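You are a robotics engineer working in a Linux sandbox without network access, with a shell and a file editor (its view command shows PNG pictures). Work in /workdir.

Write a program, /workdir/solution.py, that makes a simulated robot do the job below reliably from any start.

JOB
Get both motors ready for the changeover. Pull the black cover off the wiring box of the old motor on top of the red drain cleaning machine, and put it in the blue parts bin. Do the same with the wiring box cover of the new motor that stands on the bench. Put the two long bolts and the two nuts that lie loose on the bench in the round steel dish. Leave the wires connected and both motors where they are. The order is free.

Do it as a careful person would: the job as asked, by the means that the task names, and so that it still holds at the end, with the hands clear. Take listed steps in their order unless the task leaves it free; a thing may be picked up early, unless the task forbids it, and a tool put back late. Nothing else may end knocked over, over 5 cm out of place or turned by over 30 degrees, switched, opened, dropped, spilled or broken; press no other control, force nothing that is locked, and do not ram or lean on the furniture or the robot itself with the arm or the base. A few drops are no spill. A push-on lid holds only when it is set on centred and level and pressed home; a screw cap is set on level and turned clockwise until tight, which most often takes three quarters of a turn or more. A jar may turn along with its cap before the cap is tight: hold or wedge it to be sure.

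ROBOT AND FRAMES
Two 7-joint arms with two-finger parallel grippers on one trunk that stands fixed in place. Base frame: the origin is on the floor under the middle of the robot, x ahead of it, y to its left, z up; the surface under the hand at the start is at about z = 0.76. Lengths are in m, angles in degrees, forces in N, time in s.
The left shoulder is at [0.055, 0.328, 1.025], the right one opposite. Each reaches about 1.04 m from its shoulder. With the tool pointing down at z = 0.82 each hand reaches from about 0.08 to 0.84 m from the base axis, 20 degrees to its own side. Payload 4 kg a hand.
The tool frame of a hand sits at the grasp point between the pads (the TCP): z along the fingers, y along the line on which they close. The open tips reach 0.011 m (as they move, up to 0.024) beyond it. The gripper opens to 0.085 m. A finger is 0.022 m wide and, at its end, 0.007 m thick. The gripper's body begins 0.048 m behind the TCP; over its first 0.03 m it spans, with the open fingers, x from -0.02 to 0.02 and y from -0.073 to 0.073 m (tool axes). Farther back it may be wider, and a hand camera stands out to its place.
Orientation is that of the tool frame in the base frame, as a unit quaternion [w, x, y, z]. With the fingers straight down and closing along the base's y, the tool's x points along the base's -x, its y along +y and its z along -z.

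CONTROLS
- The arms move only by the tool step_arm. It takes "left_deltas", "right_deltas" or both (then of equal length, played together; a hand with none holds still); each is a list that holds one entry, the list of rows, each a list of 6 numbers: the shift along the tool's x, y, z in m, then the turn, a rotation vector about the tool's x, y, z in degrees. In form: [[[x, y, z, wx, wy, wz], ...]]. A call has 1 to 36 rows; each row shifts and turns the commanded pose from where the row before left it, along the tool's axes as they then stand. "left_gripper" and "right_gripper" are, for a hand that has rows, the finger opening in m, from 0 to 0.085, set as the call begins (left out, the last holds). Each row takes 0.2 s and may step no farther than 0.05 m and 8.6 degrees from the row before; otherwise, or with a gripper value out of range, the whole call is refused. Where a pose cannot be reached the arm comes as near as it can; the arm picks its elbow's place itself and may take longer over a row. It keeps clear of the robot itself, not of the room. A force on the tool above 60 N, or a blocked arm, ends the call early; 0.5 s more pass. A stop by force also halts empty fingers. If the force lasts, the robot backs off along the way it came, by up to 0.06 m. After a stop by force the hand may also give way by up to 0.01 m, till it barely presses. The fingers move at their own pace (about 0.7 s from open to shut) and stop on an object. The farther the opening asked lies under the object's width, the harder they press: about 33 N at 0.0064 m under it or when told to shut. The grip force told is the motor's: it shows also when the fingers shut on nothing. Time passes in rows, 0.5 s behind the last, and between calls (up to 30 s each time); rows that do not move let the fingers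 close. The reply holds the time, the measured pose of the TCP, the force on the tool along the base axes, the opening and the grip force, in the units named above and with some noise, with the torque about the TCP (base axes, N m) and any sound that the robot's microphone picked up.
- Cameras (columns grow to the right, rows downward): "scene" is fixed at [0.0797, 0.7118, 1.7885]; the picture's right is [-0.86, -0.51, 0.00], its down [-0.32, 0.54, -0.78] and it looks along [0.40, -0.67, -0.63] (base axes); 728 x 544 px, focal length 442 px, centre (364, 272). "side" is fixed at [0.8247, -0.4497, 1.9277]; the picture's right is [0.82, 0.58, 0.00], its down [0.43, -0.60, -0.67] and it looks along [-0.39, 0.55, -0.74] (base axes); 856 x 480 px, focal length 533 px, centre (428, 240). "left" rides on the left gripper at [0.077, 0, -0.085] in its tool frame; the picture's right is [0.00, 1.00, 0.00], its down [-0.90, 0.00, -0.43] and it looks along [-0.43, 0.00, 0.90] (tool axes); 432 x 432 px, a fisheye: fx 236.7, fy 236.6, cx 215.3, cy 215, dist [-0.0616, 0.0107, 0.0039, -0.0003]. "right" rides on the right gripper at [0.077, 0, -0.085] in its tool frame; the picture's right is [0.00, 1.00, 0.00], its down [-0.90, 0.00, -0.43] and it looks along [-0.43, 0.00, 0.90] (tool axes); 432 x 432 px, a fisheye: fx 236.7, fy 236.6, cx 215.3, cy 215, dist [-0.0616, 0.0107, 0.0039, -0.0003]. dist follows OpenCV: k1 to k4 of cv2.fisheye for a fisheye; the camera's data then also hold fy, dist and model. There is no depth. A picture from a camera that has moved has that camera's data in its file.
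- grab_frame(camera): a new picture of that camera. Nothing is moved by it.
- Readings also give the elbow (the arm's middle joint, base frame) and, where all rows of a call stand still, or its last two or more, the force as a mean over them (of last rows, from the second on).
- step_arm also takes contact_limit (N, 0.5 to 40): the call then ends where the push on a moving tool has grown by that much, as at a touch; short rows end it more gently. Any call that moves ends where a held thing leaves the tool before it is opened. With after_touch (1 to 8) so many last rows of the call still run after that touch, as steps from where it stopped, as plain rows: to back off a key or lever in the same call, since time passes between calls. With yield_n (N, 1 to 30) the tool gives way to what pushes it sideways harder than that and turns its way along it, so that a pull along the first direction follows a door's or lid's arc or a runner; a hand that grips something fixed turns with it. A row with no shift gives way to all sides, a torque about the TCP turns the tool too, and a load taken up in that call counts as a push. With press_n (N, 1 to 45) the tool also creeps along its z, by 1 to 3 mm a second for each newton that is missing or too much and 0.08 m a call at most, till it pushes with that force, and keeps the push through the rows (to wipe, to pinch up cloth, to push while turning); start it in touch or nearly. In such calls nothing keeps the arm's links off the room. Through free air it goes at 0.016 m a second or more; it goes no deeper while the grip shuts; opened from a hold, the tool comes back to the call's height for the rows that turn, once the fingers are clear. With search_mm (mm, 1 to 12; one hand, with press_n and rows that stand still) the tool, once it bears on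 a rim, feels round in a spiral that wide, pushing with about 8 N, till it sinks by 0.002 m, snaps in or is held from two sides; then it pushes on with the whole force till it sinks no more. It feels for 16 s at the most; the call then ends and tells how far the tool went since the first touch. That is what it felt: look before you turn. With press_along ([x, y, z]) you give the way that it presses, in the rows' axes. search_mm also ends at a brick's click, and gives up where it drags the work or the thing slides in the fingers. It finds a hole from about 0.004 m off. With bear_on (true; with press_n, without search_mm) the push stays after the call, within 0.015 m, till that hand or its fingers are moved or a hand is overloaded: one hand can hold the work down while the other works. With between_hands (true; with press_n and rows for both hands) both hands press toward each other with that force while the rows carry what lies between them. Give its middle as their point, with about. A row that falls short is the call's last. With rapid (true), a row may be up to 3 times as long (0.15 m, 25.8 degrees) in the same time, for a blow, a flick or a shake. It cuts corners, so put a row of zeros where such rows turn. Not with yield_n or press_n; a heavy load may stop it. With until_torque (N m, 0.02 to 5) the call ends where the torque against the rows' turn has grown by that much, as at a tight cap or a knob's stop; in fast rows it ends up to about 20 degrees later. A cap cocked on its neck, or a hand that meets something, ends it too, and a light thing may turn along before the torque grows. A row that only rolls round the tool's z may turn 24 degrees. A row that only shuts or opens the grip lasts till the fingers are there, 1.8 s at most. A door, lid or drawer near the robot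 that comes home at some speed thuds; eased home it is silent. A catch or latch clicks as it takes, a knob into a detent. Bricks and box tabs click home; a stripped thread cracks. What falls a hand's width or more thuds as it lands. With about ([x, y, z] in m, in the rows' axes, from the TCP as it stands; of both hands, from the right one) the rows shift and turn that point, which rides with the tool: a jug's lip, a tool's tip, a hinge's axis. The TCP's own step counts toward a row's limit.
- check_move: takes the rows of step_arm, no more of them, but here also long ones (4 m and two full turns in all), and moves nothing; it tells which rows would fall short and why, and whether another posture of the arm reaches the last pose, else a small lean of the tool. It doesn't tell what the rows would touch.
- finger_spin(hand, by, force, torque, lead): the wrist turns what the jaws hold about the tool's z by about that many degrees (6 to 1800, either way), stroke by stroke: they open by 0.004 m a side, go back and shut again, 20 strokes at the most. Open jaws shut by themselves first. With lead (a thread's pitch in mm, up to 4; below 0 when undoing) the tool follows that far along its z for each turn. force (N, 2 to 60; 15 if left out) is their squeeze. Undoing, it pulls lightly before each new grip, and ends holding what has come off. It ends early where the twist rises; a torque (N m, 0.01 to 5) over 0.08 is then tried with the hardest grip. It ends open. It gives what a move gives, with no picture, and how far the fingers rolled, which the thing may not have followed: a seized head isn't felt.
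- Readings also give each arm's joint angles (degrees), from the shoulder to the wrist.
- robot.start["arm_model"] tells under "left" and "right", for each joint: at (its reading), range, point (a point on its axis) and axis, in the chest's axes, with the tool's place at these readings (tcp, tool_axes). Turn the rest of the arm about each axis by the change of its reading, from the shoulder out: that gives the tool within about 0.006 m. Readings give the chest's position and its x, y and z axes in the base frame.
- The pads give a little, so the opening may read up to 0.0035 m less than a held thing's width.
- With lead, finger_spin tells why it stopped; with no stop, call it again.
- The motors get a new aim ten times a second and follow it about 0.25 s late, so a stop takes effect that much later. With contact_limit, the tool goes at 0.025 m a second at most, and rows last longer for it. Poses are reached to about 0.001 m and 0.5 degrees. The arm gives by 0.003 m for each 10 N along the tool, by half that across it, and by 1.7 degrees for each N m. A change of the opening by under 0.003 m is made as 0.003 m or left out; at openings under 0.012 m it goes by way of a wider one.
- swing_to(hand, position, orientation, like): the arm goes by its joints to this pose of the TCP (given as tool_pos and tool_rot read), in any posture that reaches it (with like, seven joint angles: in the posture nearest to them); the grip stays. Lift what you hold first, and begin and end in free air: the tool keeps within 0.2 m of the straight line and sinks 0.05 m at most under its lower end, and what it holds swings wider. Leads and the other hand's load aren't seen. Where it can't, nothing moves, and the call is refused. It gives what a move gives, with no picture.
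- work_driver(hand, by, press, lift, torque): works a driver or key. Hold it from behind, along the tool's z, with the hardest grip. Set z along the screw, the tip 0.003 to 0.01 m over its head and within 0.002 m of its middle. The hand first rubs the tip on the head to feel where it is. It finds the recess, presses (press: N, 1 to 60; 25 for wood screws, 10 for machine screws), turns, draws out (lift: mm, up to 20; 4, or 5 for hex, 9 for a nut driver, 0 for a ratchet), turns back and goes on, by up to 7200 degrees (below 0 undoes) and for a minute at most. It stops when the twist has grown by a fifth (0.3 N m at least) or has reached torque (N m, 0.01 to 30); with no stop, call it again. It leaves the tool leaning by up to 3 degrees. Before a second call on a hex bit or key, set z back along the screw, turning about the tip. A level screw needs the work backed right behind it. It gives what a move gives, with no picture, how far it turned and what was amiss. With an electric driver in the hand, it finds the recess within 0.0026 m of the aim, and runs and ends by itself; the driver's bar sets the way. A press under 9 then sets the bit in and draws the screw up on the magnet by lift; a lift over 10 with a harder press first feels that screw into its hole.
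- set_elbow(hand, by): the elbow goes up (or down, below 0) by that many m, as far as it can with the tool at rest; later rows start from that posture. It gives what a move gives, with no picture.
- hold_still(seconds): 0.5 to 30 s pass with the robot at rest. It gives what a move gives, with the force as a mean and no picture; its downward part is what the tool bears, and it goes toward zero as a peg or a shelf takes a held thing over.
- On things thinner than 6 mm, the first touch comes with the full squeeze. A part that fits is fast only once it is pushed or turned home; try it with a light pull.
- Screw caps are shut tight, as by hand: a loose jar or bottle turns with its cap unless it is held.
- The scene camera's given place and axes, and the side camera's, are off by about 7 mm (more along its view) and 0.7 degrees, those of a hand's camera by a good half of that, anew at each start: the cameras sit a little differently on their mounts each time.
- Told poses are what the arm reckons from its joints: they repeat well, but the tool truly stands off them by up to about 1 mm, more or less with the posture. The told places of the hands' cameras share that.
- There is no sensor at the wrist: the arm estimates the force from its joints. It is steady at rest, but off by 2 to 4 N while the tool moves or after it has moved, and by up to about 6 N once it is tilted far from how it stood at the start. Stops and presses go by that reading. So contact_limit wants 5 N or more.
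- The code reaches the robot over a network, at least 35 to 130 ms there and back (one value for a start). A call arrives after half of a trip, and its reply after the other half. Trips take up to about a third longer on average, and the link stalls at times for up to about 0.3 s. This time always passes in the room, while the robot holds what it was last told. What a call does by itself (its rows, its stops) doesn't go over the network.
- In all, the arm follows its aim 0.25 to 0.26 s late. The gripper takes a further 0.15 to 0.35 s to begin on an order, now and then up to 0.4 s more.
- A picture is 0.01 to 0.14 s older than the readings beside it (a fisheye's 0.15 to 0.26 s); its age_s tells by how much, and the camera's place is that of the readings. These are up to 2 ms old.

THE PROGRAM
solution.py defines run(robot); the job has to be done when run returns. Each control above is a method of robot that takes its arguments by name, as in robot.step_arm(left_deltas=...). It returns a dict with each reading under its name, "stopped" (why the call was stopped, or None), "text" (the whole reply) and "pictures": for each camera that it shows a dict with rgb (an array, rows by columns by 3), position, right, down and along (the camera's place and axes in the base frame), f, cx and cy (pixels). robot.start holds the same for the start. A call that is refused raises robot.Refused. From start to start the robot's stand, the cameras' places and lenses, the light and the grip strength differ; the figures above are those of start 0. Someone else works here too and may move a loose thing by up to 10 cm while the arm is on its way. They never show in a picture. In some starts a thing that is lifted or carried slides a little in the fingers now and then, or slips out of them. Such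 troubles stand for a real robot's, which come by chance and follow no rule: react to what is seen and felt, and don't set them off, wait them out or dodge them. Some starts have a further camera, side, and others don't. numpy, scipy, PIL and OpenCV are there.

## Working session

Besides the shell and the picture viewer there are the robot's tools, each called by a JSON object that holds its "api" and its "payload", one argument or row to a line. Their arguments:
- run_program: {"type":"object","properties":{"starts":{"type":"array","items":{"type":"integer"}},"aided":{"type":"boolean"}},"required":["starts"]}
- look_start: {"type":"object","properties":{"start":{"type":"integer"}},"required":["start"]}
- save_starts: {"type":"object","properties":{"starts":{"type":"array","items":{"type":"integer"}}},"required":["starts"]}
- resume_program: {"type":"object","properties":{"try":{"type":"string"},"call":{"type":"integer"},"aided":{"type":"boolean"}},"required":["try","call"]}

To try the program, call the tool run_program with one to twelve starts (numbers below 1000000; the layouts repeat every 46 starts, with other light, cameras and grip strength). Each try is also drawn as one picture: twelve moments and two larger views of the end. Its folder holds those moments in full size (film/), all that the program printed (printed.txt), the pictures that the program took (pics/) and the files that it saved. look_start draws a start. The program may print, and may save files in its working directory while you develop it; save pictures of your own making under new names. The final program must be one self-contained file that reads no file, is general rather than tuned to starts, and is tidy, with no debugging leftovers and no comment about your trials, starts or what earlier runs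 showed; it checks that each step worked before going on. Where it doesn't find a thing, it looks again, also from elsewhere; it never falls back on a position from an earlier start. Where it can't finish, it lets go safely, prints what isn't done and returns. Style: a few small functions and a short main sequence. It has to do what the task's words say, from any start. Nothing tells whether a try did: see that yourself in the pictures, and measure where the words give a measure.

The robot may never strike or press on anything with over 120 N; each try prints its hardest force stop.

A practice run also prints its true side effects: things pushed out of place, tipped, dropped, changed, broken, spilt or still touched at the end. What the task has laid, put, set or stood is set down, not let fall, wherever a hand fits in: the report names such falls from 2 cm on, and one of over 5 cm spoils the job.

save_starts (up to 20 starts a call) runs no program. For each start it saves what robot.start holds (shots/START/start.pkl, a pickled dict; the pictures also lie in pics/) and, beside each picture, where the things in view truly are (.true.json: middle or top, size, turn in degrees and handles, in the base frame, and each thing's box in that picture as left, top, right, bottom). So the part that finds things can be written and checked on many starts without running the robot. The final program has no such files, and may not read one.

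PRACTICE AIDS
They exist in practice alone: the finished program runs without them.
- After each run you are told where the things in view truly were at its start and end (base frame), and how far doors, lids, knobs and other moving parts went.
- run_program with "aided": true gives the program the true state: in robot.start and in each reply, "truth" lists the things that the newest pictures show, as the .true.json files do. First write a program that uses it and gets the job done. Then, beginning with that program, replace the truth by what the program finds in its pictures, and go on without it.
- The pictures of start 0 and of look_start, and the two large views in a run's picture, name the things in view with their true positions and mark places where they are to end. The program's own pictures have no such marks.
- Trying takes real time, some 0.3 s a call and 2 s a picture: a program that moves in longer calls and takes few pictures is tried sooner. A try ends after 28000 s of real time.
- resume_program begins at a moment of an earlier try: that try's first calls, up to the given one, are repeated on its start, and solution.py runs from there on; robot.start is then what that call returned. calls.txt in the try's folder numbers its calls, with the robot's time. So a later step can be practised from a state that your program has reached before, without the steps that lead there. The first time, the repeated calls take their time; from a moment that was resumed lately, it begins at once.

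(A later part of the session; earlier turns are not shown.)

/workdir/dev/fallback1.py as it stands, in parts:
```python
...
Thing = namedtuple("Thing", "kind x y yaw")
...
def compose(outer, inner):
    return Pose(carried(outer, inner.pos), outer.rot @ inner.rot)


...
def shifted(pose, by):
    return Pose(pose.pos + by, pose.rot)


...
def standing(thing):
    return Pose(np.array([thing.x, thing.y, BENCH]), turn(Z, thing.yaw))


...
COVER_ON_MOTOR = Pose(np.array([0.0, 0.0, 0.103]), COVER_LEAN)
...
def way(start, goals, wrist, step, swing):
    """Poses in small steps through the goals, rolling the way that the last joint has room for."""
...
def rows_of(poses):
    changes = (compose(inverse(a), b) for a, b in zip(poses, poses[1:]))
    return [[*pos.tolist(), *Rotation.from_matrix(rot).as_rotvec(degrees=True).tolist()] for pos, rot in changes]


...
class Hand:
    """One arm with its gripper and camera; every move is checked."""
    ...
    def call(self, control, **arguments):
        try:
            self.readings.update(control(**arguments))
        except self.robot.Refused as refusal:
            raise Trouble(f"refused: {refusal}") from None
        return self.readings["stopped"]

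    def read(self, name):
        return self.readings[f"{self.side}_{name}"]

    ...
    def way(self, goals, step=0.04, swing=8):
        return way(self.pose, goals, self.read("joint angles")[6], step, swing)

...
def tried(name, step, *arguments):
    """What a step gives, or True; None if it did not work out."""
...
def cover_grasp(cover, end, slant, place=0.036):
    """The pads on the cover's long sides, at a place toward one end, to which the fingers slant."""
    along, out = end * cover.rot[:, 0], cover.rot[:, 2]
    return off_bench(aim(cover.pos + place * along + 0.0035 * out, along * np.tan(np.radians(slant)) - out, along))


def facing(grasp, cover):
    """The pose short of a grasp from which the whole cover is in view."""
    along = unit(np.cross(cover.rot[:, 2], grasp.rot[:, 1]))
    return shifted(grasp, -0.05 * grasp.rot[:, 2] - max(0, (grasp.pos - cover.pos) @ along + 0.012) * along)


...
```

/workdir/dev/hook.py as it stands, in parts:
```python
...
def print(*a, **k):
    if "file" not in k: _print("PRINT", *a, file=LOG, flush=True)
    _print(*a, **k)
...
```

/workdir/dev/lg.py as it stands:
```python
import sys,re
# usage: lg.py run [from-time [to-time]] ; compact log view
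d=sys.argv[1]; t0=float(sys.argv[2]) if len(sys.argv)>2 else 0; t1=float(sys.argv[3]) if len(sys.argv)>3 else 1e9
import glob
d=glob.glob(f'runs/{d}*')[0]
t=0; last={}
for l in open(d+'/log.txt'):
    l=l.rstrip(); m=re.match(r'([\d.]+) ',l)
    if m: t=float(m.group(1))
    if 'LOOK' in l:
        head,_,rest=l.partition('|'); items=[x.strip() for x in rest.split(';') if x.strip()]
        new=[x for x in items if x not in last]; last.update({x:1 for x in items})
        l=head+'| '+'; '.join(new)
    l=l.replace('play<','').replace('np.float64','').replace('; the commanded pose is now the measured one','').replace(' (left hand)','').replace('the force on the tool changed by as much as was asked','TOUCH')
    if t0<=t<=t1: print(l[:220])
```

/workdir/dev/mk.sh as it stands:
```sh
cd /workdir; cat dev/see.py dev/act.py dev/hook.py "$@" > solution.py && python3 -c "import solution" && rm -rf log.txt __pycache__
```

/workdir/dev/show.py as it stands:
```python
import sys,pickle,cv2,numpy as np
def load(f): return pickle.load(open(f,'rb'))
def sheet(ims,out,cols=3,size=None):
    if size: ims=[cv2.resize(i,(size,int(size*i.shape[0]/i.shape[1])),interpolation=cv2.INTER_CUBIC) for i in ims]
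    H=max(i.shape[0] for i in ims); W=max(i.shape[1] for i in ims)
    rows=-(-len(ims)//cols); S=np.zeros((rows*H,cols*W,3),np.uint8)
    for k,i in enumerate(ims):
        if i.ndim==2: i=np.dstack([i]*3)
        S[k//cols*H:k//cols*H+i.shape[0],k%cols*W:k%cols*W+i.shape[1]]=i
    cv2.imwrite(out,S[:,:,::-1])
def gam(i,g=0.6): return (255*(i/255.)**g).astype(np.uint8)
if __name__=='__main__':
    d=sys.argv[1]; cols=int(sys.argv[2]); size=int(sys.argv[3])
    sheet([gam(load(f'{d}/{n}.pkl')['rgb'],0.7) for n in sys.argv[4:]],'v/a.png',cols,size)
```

```bash
cd /workdir; grep -h "take_cover<pull" runs/018_start19/log.txt | grep -E "^[0-9.]+ play<(feel|grip)" | sed 's/play<//;s/<take_cover.*stow_cover//' | cut -c1-330; echo; for d in runs/016* runs/018*; do echo $d; grep -h "take_cover<pull" $d/log.txt | grep -E "^[0-9.]+ play<feel" | grep -E "w 0.0(7|80)" | sed 's/play<//;s/<take_cover.*stow_cover//;s/q \[[^]]*\]//' | cut -c1-130; done; grep "fell short\|go<take_cover" runs/018_start15/log.txt | head -3; python3 - <<'E'
import pickle
E
```

```text
215.3 feel [0.7322 0.1932 1.2703] w 0.0848 0.0 F [-0.5, 1.4, 0.3] q [-107  -37  -99   93   33   -2 -144] 
217.0 grip [0.7318 0.1935 1.2703] w 0.08 33.9 F [-2.0, 1.6, 0.5] q [-107  -37  -99   93   33   -2 -144] 
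218.2 feel [0.7283 0.193  1.271 ] w 0.08 33.7 F [-4.0, 2.0, 3.5] q [-107  -37  -98   94   32   -2 -144] stopped in row 3 (left hand): the force on the tool changed by as much as was asked; the commanded pose now lies on the row's line, as far along as the tool got
220.2 grip [0.7286 0.1929 1.2707] w 0.0855 0.2 F [0.1, 1.5, 1.9] q [-107  -37  -98   94   32   -2 -143] 
250.1 feel [0.7425 0.1785 1.27  ] w 0.0853 0.1 F [0.2, 3.0, -0.2] q [-111  -33 -108   89   44    3 -150] stopped in row 5 (left hand): the force on the tool changed by as much as was asked; the commanded pose now lies on the row's line, as far along as the tool got
251.9 feel [0.7294 0.1782 1.2731] w 0.0853 0.6 F [-0.7, 3.2, -3.0] q [-108  -32 -106   91   44    3 -149] stopped in row 2 (left hand): the force on the tool changed by as much as was asked; the commanded pose now lies on the row's line, as far along as the tool got
255.0 feel [0.7424 0.1789 1.2686] w 0.0853 0.1 F [-0.5, 1.0, 1.8] q [-111  -33 -107   90   43    1 -149] stopped in row 5 (left hand): the force on the tool changed by as much as was asked; the commanded pose now lies on the row's line, as far along as the tool got
256.3 grip [0.7426 0.1791 1.2688] w 0.0853 0.1 F [-1.3, 1.1, 1.4] q [-111  -34 -106   90   42    1 -149] 
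287.4 feel [0.7422 0.1785 1.2682] w 0.0855 0.1 F [-2.2, 1.6, 2.0] q [-109  -38 -104   88   34    6 -146] stopped in row 6 (left hand): the force on the tool changed by as much as was asked; the commanded pose now lies on the row's line, as far along as the tool got
289.8 feel [0.7404 0.1786 1.2702] w 0.0853 0.1 F [0.7, 0.8, -1.3] q [-109  -37 -104   88   33    6 -144] stopped in row 6 (left hand): the force on the tool changed by as much as was asked; the commanded pose now lies on the row's line, as far along as the tool got
293.1 feel [0.7411 0.1793 1.2664] w 0.0853 0.0 F [-0.6, 1.4, 1.1] q [-109  -38 -103   88   32    5 -144] stopped in row 6 (left hand): the force on the tool changed by as much as was asked; the commanded pose now lies on the row's line, as far along as the tool got
294.5 grip [0.741  0.1795 1.2664] w 0.0853 0.1 F [-0.1, 1.0, 0.9] q [-109  -38 -103   88   32    5 -144] 
326.4 feel [0.7432 0.1782 1.2688] w 0.0853 0.2 F [-1.4, 1.6, 1.7] q [-109  -38 -102   89   30    3 -143] stopped in row 6 (left hand): the force on the tool changed by as much as was asked; the commanded pose now lies on the row's line, as far along as the tool got
328.9 feel [0.7424 0.178  1.2697] w 0.0853 0.2 F [0.0, 1.2, -0.6] q [-109  -38 -103   89   30    4 -141] stopped in row 6 (left hand): the force on the tool changed by as much as was asked; the commanded pose now lies on the row's line, as far along as the tool got
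331.5 feel [0.7422 0.1785 1.2665] w 0.0853 0.8 F [-2.4, -0.4, 2.2] q [-109  -39 -102   89   28    3 -141] stopped in row 6 (left hand): the force on the tool changed by as much as was asked; the commanded pose now lies on the row's line, as far along as the tool got
332.8 grip [0.7423 0.1785 1.2665] w 0.0853 0.6 F [-2.4, -0.5, 1.9] q [-109  -39 -102   89   28    3 -141] 
364.4 feel [0.7438 0.1808 1.2694] w 0.0855 0.5 F [-1.8, 2.0, 1.0] q [-109  -39 -101   89   36    3 -150] stopped in row 6 (left hand): the force on the tool changed by as much as was asked; the commanded pose now lies on the row's line, as far along as the tool got
366.2 feel [0.7267 0.1734 1.2715] w 0.0853 0.2 F [0.4, 1.9, -0.4] q [-105  -38 -100   90   36    5 -149] stopped in row 3 (left hand): the force on the tool changed by as much as was asked; the commanded pose now lies on the row's line, as far along as the tool got
368.8 feel [0.7425 0.1807 1.266 ] w 0.0853 0.1 F [-3.3, 1.3, 0.5] q [-108  -40 -101   89   34    3 -149] stopped in row 6 (left hand): the force on the tool changed by as much as was asked; the commanded pose now lies on the row's line, as far along as the tool got
370.2 grip [0.7429 0.1807 1.2663] w 0.0855 0.8 F [-3.8, 1.3, 0.9] q [-108  -40 -100   90   34    2 -149] 
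403.9 feel [ 0.3626 -0.3124  0.864 ] w 0.0853 0.0 F [0.4, 1.7, 0.6] q [ 74  67 -21  90 123  82 -64] 
405.6 grip [ 0.3638 -0.312   0.8656] w 0.08 31.7 F [0.8, 4.0, 7.4] q [ 74  67 -21  90 123  83 -64] 
407.7 feel [ 0.3441 -0.3119  0.8689] w 0.08 31.7 F [2.7, 1.6, -0.7] q [ 76  67 -22  91 121  84 -64] 

runs/016_start12
runs/016_start8
253.2 feel [0.7154 0.1438 1.2759] w 0.0801 34.9 F [-1.5, 5.2, -3.5]  
311.6 feel [ 0.3402 -0.3614  0.8659] w 0.0801 33.9 F [-0.7, 3.2, -3.1]  
runs/018_start100
runs/018_start13
runs/018_start14
262.9 feel [0.7111 0.1941 1.2731] w 0.0799 28.3 F [-0.6, -0.8, 0.9]  
324.9 feel [ 0.34   -0.3099  0.868 ] w 0.0799 27.9 F [-1.6, -0.2, 0.3]  
runs/018_start15
runs/018_start16
runs/018_start17
231.4 feel [0.7629 0.198  1.2763] w 0.0801 30.3 F [-0.8, 0.9, -1.5]  
289.3 feel [ 0.3919 -0.3135  0.8698] w 0.0801 29.5 F [-0.5, -0.2, 0.7]  
runs/018_start18
runs/018_start19
runs/018_start20
235.7 feel [0.6616 0.1435 1.2757] w 0.0799 36.1 F [0.2, -2.2, -1.1]  
runs/018_start21
243.0 feel [0.7155 0.2464 1.2754] w 0.0799 27.1 F [-1.4, 1.1, -2.6]  
303.5 feel [ 0.3407 -0.2633  0.8658] w 0.0799 25.9 F [-2.0, 1.8, -2.6]  
222.5 play<go<take_cover<pull_cover<tried<stow_cover [0.6369 0.0889 1.2661] w 0.0853 0.0 F [-2.8, -2.1, 1.1] q [ -85  -38  -93   96   42   14 -157] 
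225.1 play<go<take_cover<pull_cover<tried<stow_cover [0.6304 0.0886 1.2677] w 0.0853 0.2 F [-0.2, -0.9, 0.2] q [ -84  -38  -93   95   42   16 -156] 
228.0 play<go<take_cover<pull_cover<tried<stow_cover [0.6539 0.1414 1.2766] w 0.0853 0.1 F [-2.2, -3.6, 0.5] q [ -88  -35  -91   98   43    7 -153] 
```

```bash
cd /workdir; python3 dev/show.py runs/018_start19 3 520 p024 p025 p027 p028 p030 p031; grep -A1 "LOOK.*take_cover" runs/018_start19/log.txt | grep -v "^--" | sed 's/|.*old cover/| old cover/' | cut -c1-150
```

```text
    LOOK p024 take_cover<pull_cover<tried<stow_cover | old cover [0.736, 0.157, 1.261] -96.0/78
    cover [-0.0004  0.002   0.0118 -0.6669 -1.1762  0.1775] 0.43427598
    LOOK p025 take_cover<pull_cover<tried<stow_cover | old cover [0.736, 0.157, 1.261] -96.0/78
    cover [-0.0005 -0.0006 -0.0013 -0.395   0.2415 -0.2504] 0.41970885
    LOOK p027 take_cover<pull_cover<tried<stow_cover | bolt [0.409, -0.086, 0.78] 44.0/0; dish [0.39, -0.07, 0.777] -90.0/0; bolt [0.381, -0.051, 0.78
    cover [-0.0022  0.0007 -0.0023  0.2403  2.1793 -1.4575] 0.34827104
    LOOK p028 take_cover<pull_cover<tried<stow_cover | bolt [0.409, -0.086, 0.78] 44.0/0; dish [0.39, -0.07, 0.777] -90.0/0; bolt [0.381, -0.051, 0.78
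    cover [-0.0046 -0.0013 -0.0038  0.2384  0.5673 -0.126 ] 0.37709063
    LOOK p030 take_cover<pull_cover<tried<stow_cover | bolt [0.409, -0.086, 0.78] 44.0/0; dish [0.39, -0.07, 0.777] -90.0/0; bolt [0.381, -0.051, 0.78
    cover [-0.0083 -0.     -0.0042  0.3827 -1.3983  0.0086] 0.32857746
    LOOK p031 take_cover<pull_cover<tried<stow_cover | bolt [0.409, -0.086, 0.78] 44.0/0; dish [0.39, -0.07, 0.777] -90.0/0; bolt [0.381, -0.051, 0.78
    cover [ 0.0001  0.0002 -0.0007  0.1979 -0.1603  0.4434] 0.2962178
    LOOK p033 take_cover<pull_cover<tried<stow_cover | bolt [0.409, -0.086, 0.78] 44.0/0; dish [0.39, -0.07, 0.777] -90.0/0; bolt [0.381, -0.051, 0.78
    cover [-0.0085 -0.0002 -0.0049 -0.287  -0.39   -0.2882] 0.32346642
    LOOK p034 take_cover<pull_cover<tried<stow_cover | bolt [0.409, -0.086, 0.78] 44.0/0; dish [0.39, -0.07, 0.777] -90.0/0; bolt [0.381, -0.051, 0.78
    cover [ 0.0003  0.     -0.0008 -0.0968 -0.4008  0.3705] 0.33466834
    LOOK p036 take_cover<pull_cover<tried<stow_cover | bolt [0.409, -0.086, 0.78] 44.0/0; dish [0.39, -0.07, 0.777] -90.0/0; bolt [0.381, -0.051, 0.78
    cover [-0.0084  0.0003 -0.0039 -0.7985 -1.0095  0.0799] 0.32479835
    LOOK p037 take_cover<pull_cover<tried<stow_cover | bolt [0.409, -0.086, 0.78] 44.0/0; dish [0.39, -0.07, 0.777] -90.0/0; bolt [0.381, -0.051, 0.78
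    cover [ 0.0005 -0.0005 -0.0013 -0.2776 -0.7383  0.2606] 0.33737186
    LOOK p039 take_cover<pull_cover<tried<stow_cover | bolt [0.409, -0.086, 0.78] 44.0/0; dish [0.39, -0.07, 0.777] -90.0/0; bolt [0.381, -0.051, 0.78
    cover [-0.0004 -0.0011  0.0016 -0.1317 -0.4813  0.064 ] 0.47603297
    LOOK p040 take_cover<pull_cover<tried<stow_cover | bolt [0.409, -0.086, 0.78] 44.0/0; dish [0.39, -0.07, 0.777] -90.0/0; bolt [0.381, -0.051, 0.78
    cover [-0.0002  0.0001  0.0003 -0.2208 -0.1684  0.0715] 0.51323193
```

View /workdir/v/a.png

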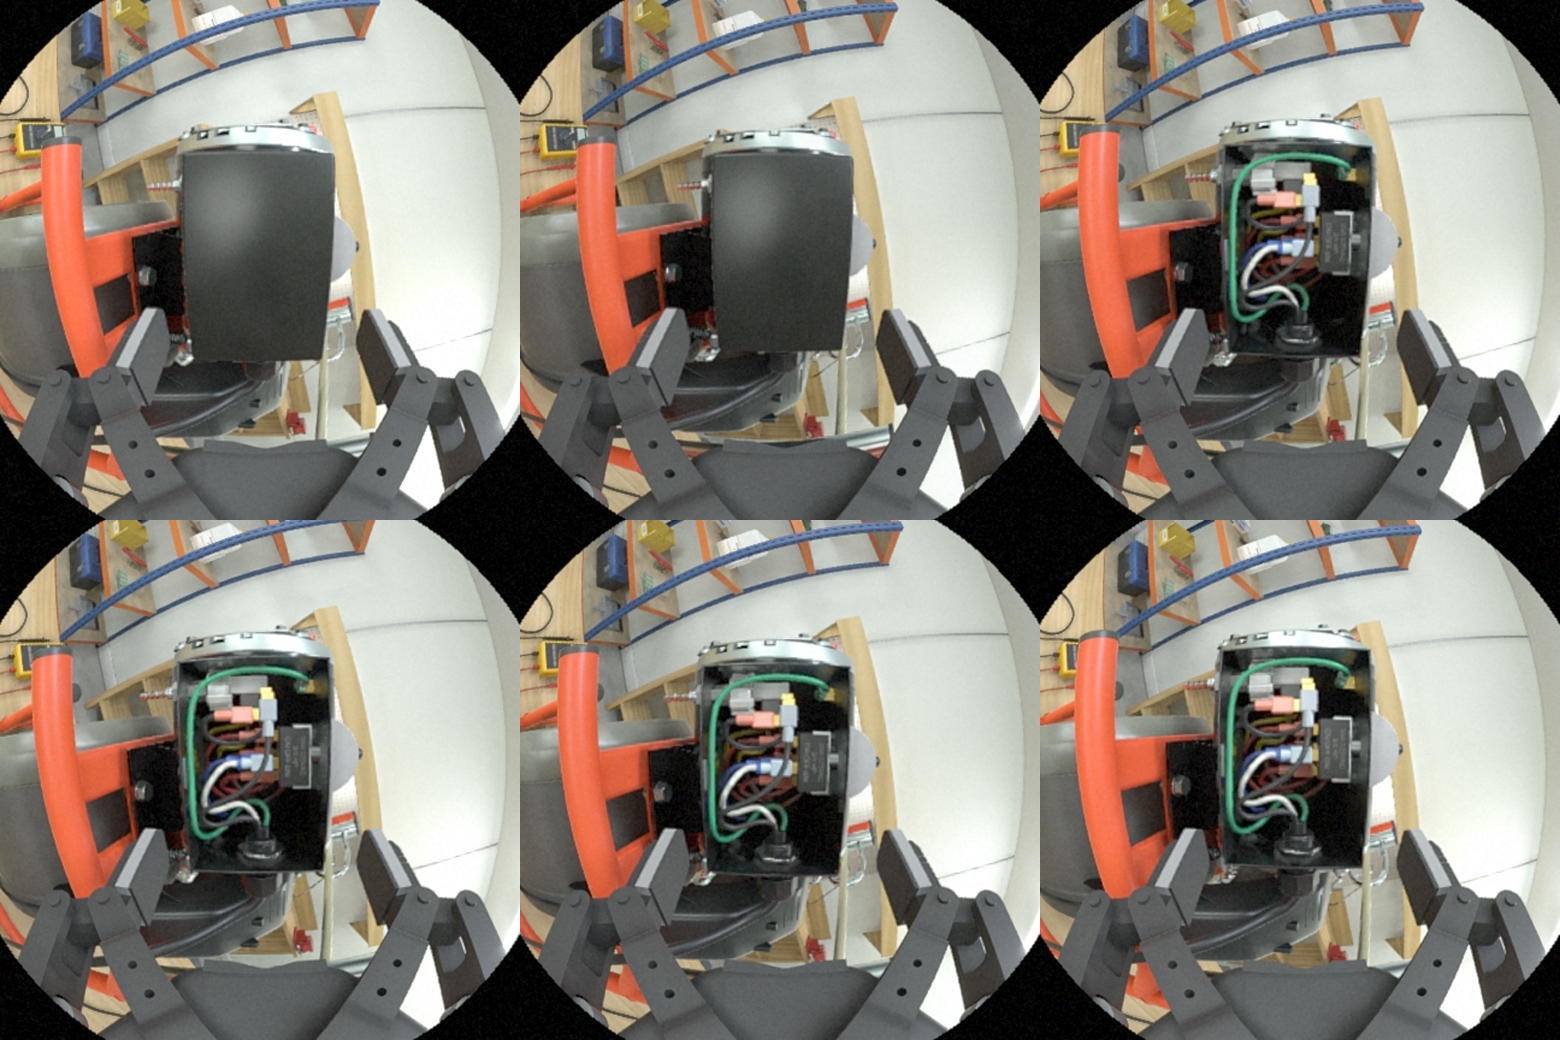

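```bash
cd /workdir; for d in 010_start0 008_start5 018_start13 011_start3; do echo $d; grep -E "pull_cover" runs/$d/log.txt | grep -E "^[0-9]" | tail -9 | sed 's/play<//;s/<pull_cover.*stow_cover//;s/F \[[^]]*\]//' | cut -c1-130; done; grep -n "2[78][0-9]\.[0-9] s" runs/018_start15/calls.txt; cat dev/x2.py
```

```text
010_start0
252.8 grip<pull_cover [0.3664 0.2347 1.0196] w 0.085 0.1  q [ 84  47 113 107 -36  91 -56] 
258.1 go<travel<search<pull_cover [ 0.3371 -0.2001  1.0499] w 0.085 0.1  q [ 87  32  55  79 -48  69  63] 
267.7 go<pull_cover [ 0.2784 -0.2897  0.8718] w 0.085 0.0  q [ 85  62 -11 107 126  81 -82] 
269.7 go<pull_cover [ 0.2883 -0.3496  0.8679] w 0.085 0.0  q [ 84  65 -10  95 126  75 -75] 
271.5 go<pull_cover [ 0.2889 -0.349   0.8684] w 0.085 0.1  q [ 84  64 -10  95 127  75 -75] 
273.3 feel<pull_cover [ 0.3103 -0.3668  0.8633] w 0.085 0.0  q [ 83  66 -10  91 128  72 -73] 
275.0 grip<pull_cover [ 0.3102 -0.3667  0.8631] w 0.08 29.7  q [ 83  66 -10  91 128  72 -73] 
276.3 go<pull_cover [ 0.2969 -0.3669  0.8668] w 0.08 29.3  q [ 84  65 -10  92 127  73 -73] 
279.5 go<pull_cover [ 0.2709 -0.2447  1.0213] w 0.08 29.5  q [ 84  39 -15 118 120  76 -72] 
008_start5
018_start13
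283.1 go<travel<search [ 0.3386 -0.1797  1.0493] w 0.0852 0.0  q [ 76  25  35  82 -36  62  58] 
291.4 go [ 0.3181 -0.2536  1.0026] w 0.0852 0.0  q [ 70  47 -31 110 120  85 -62] 
292.8 go<take_cover [ 0.3171 -0.2934  0.8724] w 0.0852 0.0  q [ 74  66 -25 100 126  89 -70] 
295.2 go<take_cover [ 0.3196 -0.2903  0.8725] w 0.0852 0.0  q [ 74  65 -25 101 127  88 -70] 
297.8 go<take_cover [ 0.3394 -0.349   0.8682] w 0.0852 0.0  q [ 74  68 -24  88 127  81 -61] 
299.6 feel<take_cover [ 0.3621 -0.3634  0.8636] w 0.0852 0.0  q [ 72  69 -23  84 129  78 -61] 
301.3 grip<take_cover [ 0.3618 -0.3633  0.8632] w 0.08 25.5  q [ 72  69 -23  84 129  78 -61] 
302.6 feel<take_cover [ 0.343  -0.3637  0.8673] w 0.08 25.7  q [ 74  69 -24  85 128  80 -60] 
304.2 go [ 0.3425 -0.3239  0.997 ] w 0.08 25.7  q [ 70  52 -27  96 122  78 -54] 
011_start3
241.4 grip<pull_cover<tried [0.4193 0.2302 1.0202] w 0.0851 0.0  q [  73   26   61   96    0   77 -104] 
247.0 go<travel<search<pull_cover<tried [ 0.3419 -0.2002  1.0489] w 0.0851 0.1  q [ 58  26   5  78 -20  57  44] 
254.3 go<pull_cover<tried [ 0.3153 -0.2932  0.8736] w 0.0851 0.1  q [ 87  62  -8  96 112  77 -72] 
256.7 go<pull_cover<tried [ 0.3353 -0.351   0.8687] w 0.0851 0.2  q [ 86  67  -7  82 110  72 -62] 
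258.6 go<pull_cover<tried [ 0.3357 -0.3515  0.8682] w 0.0851 0.0  q [ 86  67  -7  82 111  72 -62] 
262.2 feel<pull_cover<tried [ 0.3601 -0.363   0.8635] w 0.0851 0.1  q [ 62  82 -53  78 144  97 -41] 
264.1 grip<pull_cover<tried [ 0.3598 -0.3629  0.8636] w 0.0801 38.7  q [ 62  82 -53  78 143  97 -41] 
266.1 go<pull_cover<tried [ 0.3467 -0.3637  0.8663] w 0.0801 39.0  q [ 60  88 -65  77 154 103 -33] 
269.3 go<pull_cover<tried [ 0.3152 -0.2521  1.0232] w 0.0801 38.4  q [ 62  53 -49 104 120  99 -50] 
157:157 271.7 s step_arm
158:158 272.8 s hold_still
159:159 273.0 s grab_frame
160:160 273.4 s check_move
161:161 273.6 s check_move
162:162 280.4 s step_arm
163:163 281.9 s step_arm
164:164 283.0 s hold_still
165:165 283.1 s grab_frame
166:166 284.6 s step_arm
167:167 285.7 s hold_still
168:168 285.9 s grab_frame
169:169 287.3 s step_arm
170:170 288.9 s step_arm
171:171 289.8 s step_arm

def run(robot):
    hand = Hand(robot, "left")
    q = np.array(hand.read("joint angles")); print(q)
    def sw(goal, like):
        t = hand.readings["clock"]
        r = tried("swing", hand.swing, goal, [float(x) for x in like]); print(like, r, np.round(hand.read("joint angles")), round(hand.readings["clock"] - t, 1)); return r
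    sw(HOME, [q[0], q[1], q[2], q[3], q[4] - 180, -q[5], q[6] + 180])
    if not sw(HOME, ACROSS):
        for pos in ([0.37, 0.3, 1.25], [0.3, 0.45, 1.13], [0.42, 0.1, 1.13], [0.45, 0.45, 1.05]):
            if sw(downward(pos, 0), ACROSS): breakgrep: runs/008_start5/log.txt: No such file or directory
```

```bash
cd /workdir; cat > dev/x3.py <<'E'

def run(robot):
    hand = Hand(robot, "left")
    start = hand.pose
    print(hand.read("elbow"), robot.start["right_elbow"], robot.start["right_tool_pos"])
    cover = compose(standing(Thing("motor", 0.318, -0.325, 0)), COVER_ON_MOTOR)
    def chk(*goals, step=0.2, sw=45):
        return robot.check_move(left_deltas=[rows_of(hand.way(goals, step, sw))])["text"][:420]
    for slant in (25, 32, 38, 44, 50):
        grasp = cover_grasp(cover, -1, slant)
        pre = shifted(grasp, grasp.rot @ [0, 0, -0.028])
        print(slant, "coarse", chk(facing(grasp, cover), grasp)); print(slant, "pre", chk(facing(grasp, cover), pre, grasp, step=0.02, sw=8))
    grasp = cover_grasp(cover, -1, 25); pre = shifted(grasp, grasp.rot @ [0, 0, -0.028])
    tried("go", hand.go, pre); print(hand.readings["text"][:900])
    hand.call(robot.set_elbow, hand="left", by=0.05); print(hand.readings["text"][:900])
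    tried("go", hand.go, pre); print(hand.readings["text"][:900])
E
sh dev/mk.sh dev/x3.py
```

```text
(no output)
```

{"api": "resume_program", "payload": {
  "try": "018_start15",
  "call": 168,
  "aided": true
}}

```text
start 15: the program ran to its end; ended at 290 s after 13 calls; force stops 0; side effects: none; picture: runs/019_start15/film.png
truly, at the start (base frame, m): bolt bin top [0.37, 0.2, 0.764], turned -90.0 degrees; bolt middle [0.33, 0.02, 0.769], turned -90.0 degrees; steel parts dish middle [0.34, -0.12, 0.777], turned -90.0 degrees; bolt middle [0.41, 0.03, 0.769], turned -90.0 degrees; nut middle [0.48, -0.01, 0.764], turned -90.0 degrees; nut middle [0.47, -0.1, 0.764], turned -90.0 degrees; new motor direction switch middle [0.354, -0.32, 0.909], turned to -0.0 degrees (shut -24.0, open 24.0); new motor reset button middle [0.416, -0.236, 0.885], slid to -0.0 (shut 0.0, open 0.003); new motor box cover middle [0.318, -0.325, 0.862], turned -90.0 degrees; new motor middle [0.412, -0.329, 0.838], turned -90.0 degrees; new motor pulley middle [0.43, -0.459, 0.835], turned to 0.0 degrees (shut 0.0, open 360.0); bolt bin middle [0.37, 0.2, 0.822], turned -90.0 degrees; machine cord middle [0.617, -0.299, 0.846]; old motor hose barb middle [0.7, 0.161, 1.211], turned to -0.0 degrees (shut 0.0, open 3.0); old motor box cover middle [0.686, 0.107, 1.261], turned -96.0 degrees; front motor bolt middle [0.723, 0.102, 1.157], turned -96.0 degrees
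truly, at the end (base frame, m): bolt bin top [0.37, 0.2, 0.764], turned -90.0 degrees; bolt middle [0.36, -0.132, 0.78], turned 44.0 degrees; steel parts dish middle [0.34, -0.12, 0.777], turned -90.0 degrees; bolt middle [0.328, -0.103, 0.78], turned 44.0 degrees; nut middle [0.321, -0.138, 0.775], turned -16.0 degrees; nut middle [0.36, -0.101, 0.775], turned -16.0 degrees; new motor box cover middle [0.318, -0.325, 0.862], turned -90.0 degrees; new motor hose barb middle [0.326, -0.283, 0.801], turned to -0.0 degrees (shut 0.0, open 3.0); new motor direction switch middle [0.354, -0.32, 0.909], turned to -0.0 degrees (shut -24.0, open 24.0); new motor middle [0.412, -0.329, 0.838], turned -90.0 degrees; new motor pulley middle [0.43, -0.459, 0.835], turned to 0.0 degrees (shut 0.0, open 360.0); nut driver middle [0.3, -0.61, 0.775], turned -90.0 degrees; machine cord middle [0.617, -0.299, 0.846]; machine plug middle [0.595, -0.539, 0.772], turned 180.0 degrees
truly, parts that move: new motor direction switch turns from -24 (shut) to 24 (open) degrees: -0 at the start, -0 to -0 on the way, -0 at the end; new motor reset button slides from 0 (shut) to 3 (open) mm: -0 at the start, -0 to -0 on the way, -0 at the end; new motor pulley turns from 0 (shut) to 360 (open) degrees: 0 at the start, 0 to 0 on the way, 0 at the end; old motor hose barb turns from 0 (shut) to 3 (open) degrees: -0 at the start, -0 to -0 on the way, 0 at the end; old motor direction switch turns from -24 (shut) to 24 (open) degrees: 0 at the start, 0 to 0 on the way, 0 at the end; folding handle turns from 0 (shut) to 180 (open) degrees: -0 at the start, -0 to -0 on the way, -0 at the end; cable drum turns from 0 (shut) to 360 (open) degrees: -0 at the start, -0 to -0 on the way, -0 at the end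; pliers handle turns from 0 (shut) to 28 (open) degrees: 0 at the start, 0 to 0 on the way, 0 at the end
[-1.7, -1.2, 1.7]
left_wrist_torque: [0.4, -0.05, 0.15]
left_width: 0.0853
left_grasp_force: 0.1
left_joint angles: [80.3, 65.9, -25.0, 96.3, 119.8, 89.6, -67.9]
left_elbow: [0.1311, -0.0469, 1.1991]
left hand out of reach, approached as far as the arm can: row 1 (row 1: the arm would meet the robot's body; short by 0.019 m and 2.0 degrees)
right_tool_pos: [0.3294, -0.5501, 1.1503]
right_tool_rot: [0.001, -0.001, 1.0, 0.0]
right_wrist_force: [-0.7, 0.2, 0.6]
right_wrist_torque: [-0.02, -0.06, 0.05]
right_width: 0.0853
right_grasp_force: 0.0
right_joint angles: [-161.3, -16.6, -97.3, 81.1, -16.7, 96.4, -118.1]
right_elbow: [0.1761, -0.278, 1.426]
left joints allow a turn about the tool's z of: [20.0, 0.0]
chest position: [0.0001, -0.0, 1.0247]
chest axes: [[1.0, 0.0, 0.0],
clock: 289.2
left_tool_pos: [0.2734, -0.301, 0.8712]
left_tool_rot: [0.292, -0.421, 0.644, -0.568]
left_wrist_force: [-3.0, -1.1, 2.1]
left_wrist_torque: [0.31, -0.11, 0.15]
left_width: 0.0853
left_grasp_force: 0.2
left_joint angles: [86.0, 63.7, -15.7, 96.7, 115.2, 83.0, -71.4]
left_elbow: [0.0918, -0.045, 1.213]
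left hand out of reach, approached as far as the arm can: row 1
right_tool_pos: [0.3295, -0.5501, 1.1502]
right_tool_rot: [0.001, -0.001, 1.0, 0.0]
right_wrist_force: [-1.4, 0.4, 1.2]
right_wrist_torque: [-0.09, -0.14, 0.04]
right_width: 0.0853
right_grasp_force: 0.1
right_joint angles: [-161.3, -16.6, -97.3, 81.1, -16.7, 96.4, -118.1]
right_elbow: [0.1761, -0.278, 1.426]
chest position: [0.0001, -0.0, 1.0247]
chest axes: [[1.0, 0.0, 0.0], [0.0, 1.0, 0.0], [0.0, 0.0, 1.0]]
go: a move fell short
clock: 290.1
left_tool_pos: [0.2736, -0.3011, 0.8715]
left_tool_rot: [0.291, -0.422, 0.644, -0.568]
left_wrist_force: [-2.9, -1.1, 2.1]
left_wrist_torque: [0.31, -0.12, 0.16]
left_width: 0.0853
left_grasp_force: 0.1
left_joint angles: [85.9, 63.7, -15.7, 96.6, 115.3, 83.0, -71.3]
left_elbow: [0.0918, -0.045, 1.213]
left hand out of reach, approached as far as the arm can: row 1 (row 1: the arm would meet the robot's body; short by 0.025 m and 2.0 degrees)
right_tool_pos: [0.3294, -0.5501, 1.1503]
right_tool_rot: [0.001, -0.001, 1.0, 0.0]
right_wrist_force: [-1.2, 0.2, 1.2]
right_wrist_torque: [-0.06, -0.11, 0.06]
right_width: 0.0853
right_grasp_force: 0.0
right_joint angles: [-161.3, -16.6, -97.3, 81.1, -16.7, 96.4, -118.1]
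right_elbow: [0.1761, -0.278, 1.426]
left joints allow a turn about the tool's z of: [20.0, 0.0]
chest position: [0.0001, -0.0, 1.0247]
chest axes: [[1.0, 0.0, 0.0],
```

```bash
cd /workdir; head -24 runs/019_start15/printed.txt | cut -c1-420; ls runs/019_start15/film
```

```text
[0.1318, -0.0443, 1.204] [0.1761, -0.278, 1.426] [0.3295, -0.5501, 1.1503]
25 coarse left hand would fall short: row 2 (row 2: the arm would meet the robot's body; short by 0.083 m and 2.0 degrees; no clear posture reaches the last pose from here; it does with the tool turned by [-7.0, -10.0, -9.0] degrees about the base axes)
25 pre left hand would fall short: row 2, 3, 4, 5 (row 2: the arm would meet the robot's body; short by 0.014 m and 0.0 degrees; no clear posture reaches the last pose from here; it does with the tool turned by [-7.0, -10.0, -9.0] degrees about the base axes)
32 coarse every row is in reach
32 pre left hand would fall short: row 4, 5 (row 4: the arm would meet the robot's body; short by 0.006 m and 0.0 degrees; another posture of the arm reaches the last pose)
38 coarse every row is in reach
38 pre every row is in reach
44 coarse every row is in reach
44 pre every row is in reach
50 coarse every row is in reach
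50 pre every row is in reach
go: a move fell short
clock: 288.0
left_tool_pos: [0.2735, -0.3011, 0.8713]
left_tool_rot: [0.292, -0.422, 0.644, -0.568]
left_wrist_force: [-1.7, -1.2, 1.7]
left_wrist_torque: [0.4, -0.05, 0.15]
left_width: 0.0853
left_grasp_force: 0.1
left_joint angles: [80.3, 65.9, -25.0, 96.3, 119.8, 89.6, -67.9]
left_elbow: [0.1311, -0.0469, 1.1991]
left hand out of reach, approached as far as the arm can: row 1 (row 1: the arm would meet the robot's body; short by 0.019 m and 2.0 degrees)
right_tool_pos: [0.3294, -0.5501, 1.1503]
right_tool_rot: [0.001, -0.001, 1.0, 0.0]
00_0s.png
01_16s.png
02_37s.png
03_63s.png
04_79s.png
05_100s.png
06_117s.png
07_142s.png
08_170s.png
09_215s.png
10_253s.png
11_290s.png
```

View /workdir/runs/019_start15/film.png

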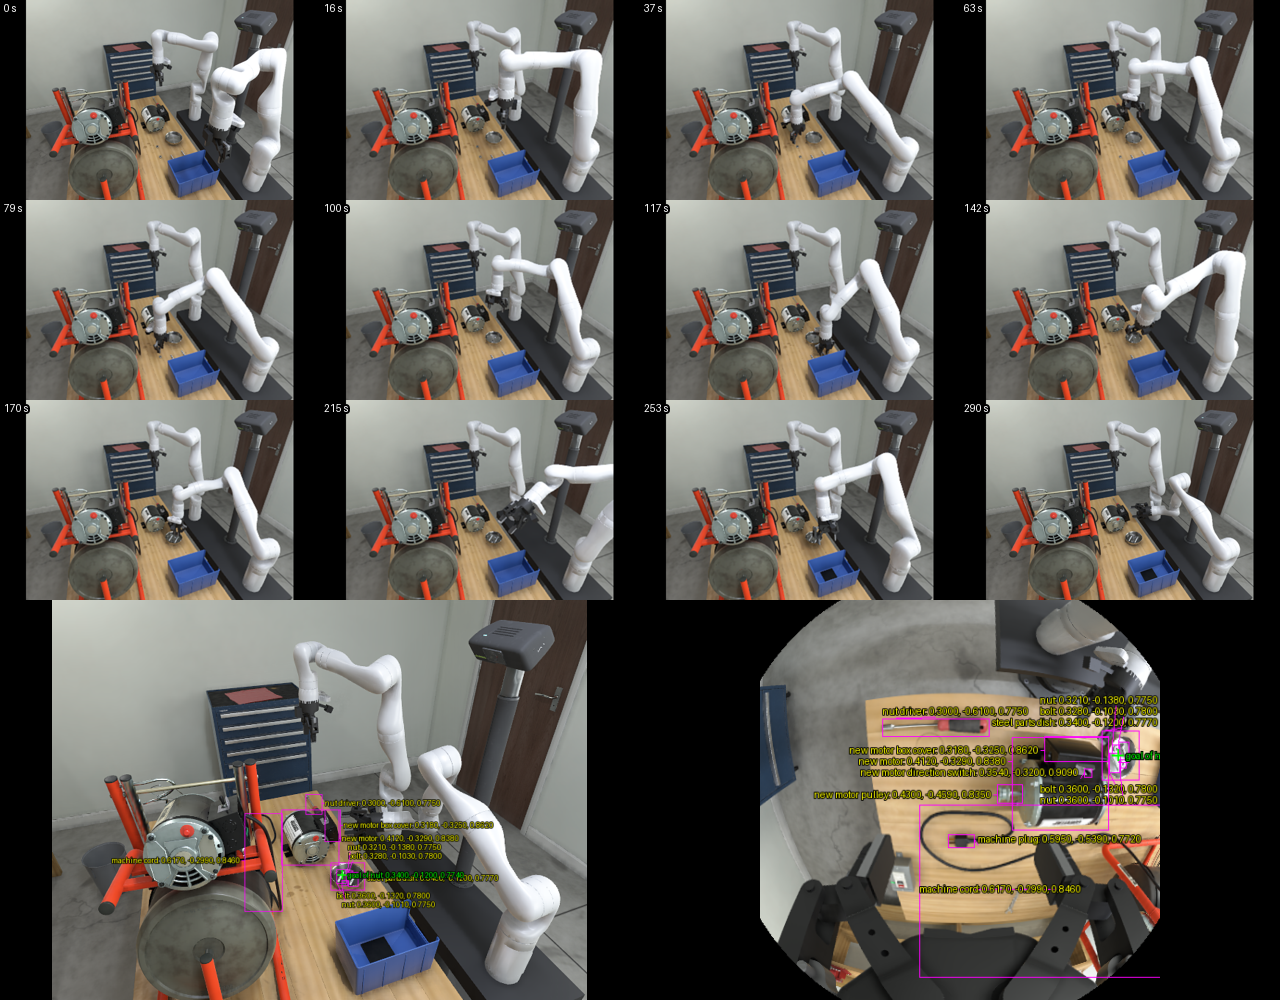

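```bash
cd /workdir; grep -o "old cover \[[^;]*" runs/018_start19/log.txt | uniq; ls runs/018_start19/film; python3 - <<'E'
import cv2,glob
fs=sorted(glob.glob('/workdir/runs/018_start19/film/*.png'))
import numpy as np
ims=[cv2.imread(f) for f in (fs[7],fs[11])]
cv2.imwrite('/workdir/v/a.png',np.hstack(ims))
E
python3 dev/lg.py 018_start17 280 361 | cut -c1-210
```

```text
old cover [0.736, 0.157, 1.261] -96.0/78
old cover [0.653, 0.097, 0.779] 86.0/156
00_0s.png
01_23s.png
02_48s.png
03_71s.png
04_93s.png
05_117s.png
06_141s.png
07_178s.png
08_227s.png
09_284s.png
10_356s.png
11_437s.png
281.4 go<take_cover<pull_cover<tried<stow_cover [ 0.3695 -0.2433  0.8746] w 0.0852 0.2 F [-1.8, 0.9, 0.4] q [ 89  60   6 105 115  68 -84]
    LOOK p031 take_cover<pull_cover<tried<stow_cover | 
    cover [-0.0007  0.0002  0.0021  0.2512  0.9027 -0.3047] 0.45243496
284.1 go<take_cover<pull_cover<tried<stow_cover [ 0.3873 -0.3007  0.8701] w 0.0852 0.0 F [-1.1, 1.1, 1.6] q [ 88  63   6  93 112  63 -75]
285.9 feel<take_cover<pull_cover<tried<stow_cover [ 0.4112 -0.3131  0.8658] w 0.0852 0.0 F [-2.6, 1.5, 0.1] q [ 86  64   7  90 115  61 -74]
287.7 grip<take_cover<pull_cover<tried<stow_cover [ 0.4109 -0.313   0.8655] w 0.0801 29.1 F [-3.2, 1.9, 0.2] q [ 86  64   7  90 115  61 -74]
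289.3 feel<take_cover<pull_cover<tried<stow_cover [ 0.3919 -0.3135  0.8698] w 0.0801 29.5 F [-0.5, -0.2, 0.7] q [ 87  64   7  91 113  62 -74]
290.9 go<pull_cover<tried<stow_cover [ 0.3921 -0.2729  0.9999] w 0.0801 29.6 F [-1.9, 0.0, -1.5] q [ 87  45   7 101 111  59 -65]
291.6 go<rise<travel<put_cover<tried<deliver<stow_cover [ 0.3922 -0.273   1.0194] w 0.0801 29.1 F [-1.6, -0.7, -1.1] q [ 87  43   7 101 110  58 -62]
295.7 go<travel<put_cover<tried<deliver<stow_cover [0.4401 0.1008 1.0199] w 0.0704 0.0 F [-0.3, 0.7, 0.7] q [-37   4 -58 124 143 -22 -70] stopped in row 10: the held thing left the tool
PRINT new: stopped in row 10: the held thing left the tool
297.5 grip<let_go<tried<deliver<stow_cover [0.4402 0.1009 1.0198] w 0.0852 0.0 F [-1.3, 0.5, 0.3] q [-37   4 -58 124 143 -22 -70]
301.7 go<go_home<tried<stow_cover [0.3703 0.3005 1.13  ] w 0.0852 0.1 F [-0.5, 0.0, -0.3] q [-106  -27  -71   90  154  -98 -147]
315.6 swing<tried<go_home<tried<stow_cover [0.4002 0.1198 1.13  ] w 0.0852 0.1 F [1.1, 0.7, 0.3] q [ 74  16  58  79 -13  92  13]
318.2 go<travel<search<pick_cover<tried<stow_cover [0.42   0.1001 1.0497] w 0.0852 0.1 F [-0.9, 0.4, 0.7] q [ 52  12  46 101 -36  71  95]
    LOOK p032 search<pick_cover<tried<stow_cover | new cover [0.486, 0.096, 0.763] -80.0/0
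    cover [  0.4836   0.0982 -76.8695] 0.93 1.0 0.7606656159457015
322.1 go<travel<pick_cover<tried<stow_cover [0.4782 0.1149 0.8232] w 0.0852 0.1 F [-0.5, -0.4, 0.6] q [ 50  40  40 104 -42  48  89]
322.9 go<take_cover<pick_cover<tried<stow_cover [0.4806 0.1149 0.8232] w 0.0852 0.1 F [-1.1, 0.0, 0.7] q [ 50  40  40 104 -42  47  89]
    LOOK p033 take_cover<pick_cover<tried<stow_cover | 
    cover [ 0.0023  0.0011 -0.0014 -0.0621 -1.2373 -2.8031] 0.7505266
325.5 go<take_cover<pick_cover<tried<stow_cover [0.4815 0.114  0.822 ] w 0.0852 0.1 F [-0.9, 0.0, 1.6] q [ 48  40  38 105 -43  47  93]
    LOOK p034 take_cover<pick_cover<tried<stow_cover | 
    cover [-0.0003  0.     -0.0002 -0.3555  0.1147  0.087 ] 0.7365806
328.3 go<take_cover<pick_cover<tried<stow_cover [0.4917 0.0645 0.8015] w 0.0852 0.0 F [0.2, 0.3, 0.5] q [ 51  45  37  98 -44  48  87]
330.1 feel<take_cover<pick_cover<tried<stow_cover [0.4915 0.0608 0.7748] w 0.0852 0.0 F [-1.1, -0.5, -0.9] q [ 50  47  34  99 -46  45  89]
331.8 grip<take_cover<pick_cover<tried<stow_cover [0.4917 0.0608 0.7753] w 0.0801 29.5 F [0.6, -0.2, 1.1] q [ 50  47  35  99 -46  45  89]
333.2 feel<take_cover<pick_cover<tried<stow_cover [0.4913 0.0612 0.795 ] w 0.0801 29.5 F [0.0, 1.2, 0.0] q [ 50  45  36  99 -44  47  88]
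335.2 go<rise<travel<put_cover<tried<deliver<stow_cover [0.4909 0.0625 1.0205] w 0.0801 29.0 F [0.4, -0.5, 0.3] q [ 57  30  47  80 -29  77  72]
337.7 go<travel<put_cover<tried<deliver<stow_cover [0.4703 0.3414 0.9788] w 0.0801 29.0 F [-1.0, 0.6, 0.7] q [ 16  25  46  98 -36  78 131]
    LOOK p035 put_cover<tried<deliver<stow_cover | new cover [0.471, 0.374, 0.96] -91.0/13
    cover [ 0.0013  0.      0.0005  0.0826  2.2845 -0.0764] 0.60248965
    bin [ 0.4685  0.2503 -0.198 ] 1.0 0.95 0.8123930541119516
    place 0.016143778832665268 0.007601362147334714 10.999999999966786
342.5 go<put_cover<tried<deliver<stow_cover [0.469  0.2152 0.9244] w 0.0801 29.1 F [-0.5, 0.2, -0.9] q [ 39  26  44 105 -34  60 111]
349.4 feel<put_cover<tried<deliver<stow_cover [0.4681 0.2147 0.7871] w 0.0801 28.9 F [0.4, -0.8, 2.8] q [ 31  40  34 114 -51  43 127]
351.2 grip<release<put_cover<tried<deliver<stow_cover [0.4681 0.2136 0.7867] w 0.0852 0.1 F [-0.3, -0.8, 1.5] q [ 31  40  34 114 -51  43 127]
353.6 go<put_cover<tried<deliver<stow_cover [0.4686 0.3432 0.9799] w 0.0852 0.0 F [-0.6, 0.0, 2.3] q [ 16  25  47  99 -36  78 132]
    LOOK p036 put_cover<tried<deliver<stow_cover | new cover [0.468, 0.249, 0.774] -91.0/0
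    bin [0.4682 0.2492 0.4878] 1.0 1.0 0.791360785698622
356.0 go<rise<let_go<tried<deliver<stow_cover [0.4687 0.3427 1.0208] w 0.0852 0.0 F [0.2, 1.1, 1.3] q [ 17  22  47  94 -34  83 127]
357.4 grip<let_go<tried<deliver<stow_cover [0.4689 0.3426 1.0202] w 0.0852 0.0 F [0.4, 1.1, 1.2] q [ 17  22  47  94 -34  83 127]
360.7 go<travel<tried [0.3701 0.2999 1.1303] w 0.0852 0.2 F [-1.2, -0.1, 1.4] q [65 -3 57 93  3 89 -8]
PRINT All is put away.
```

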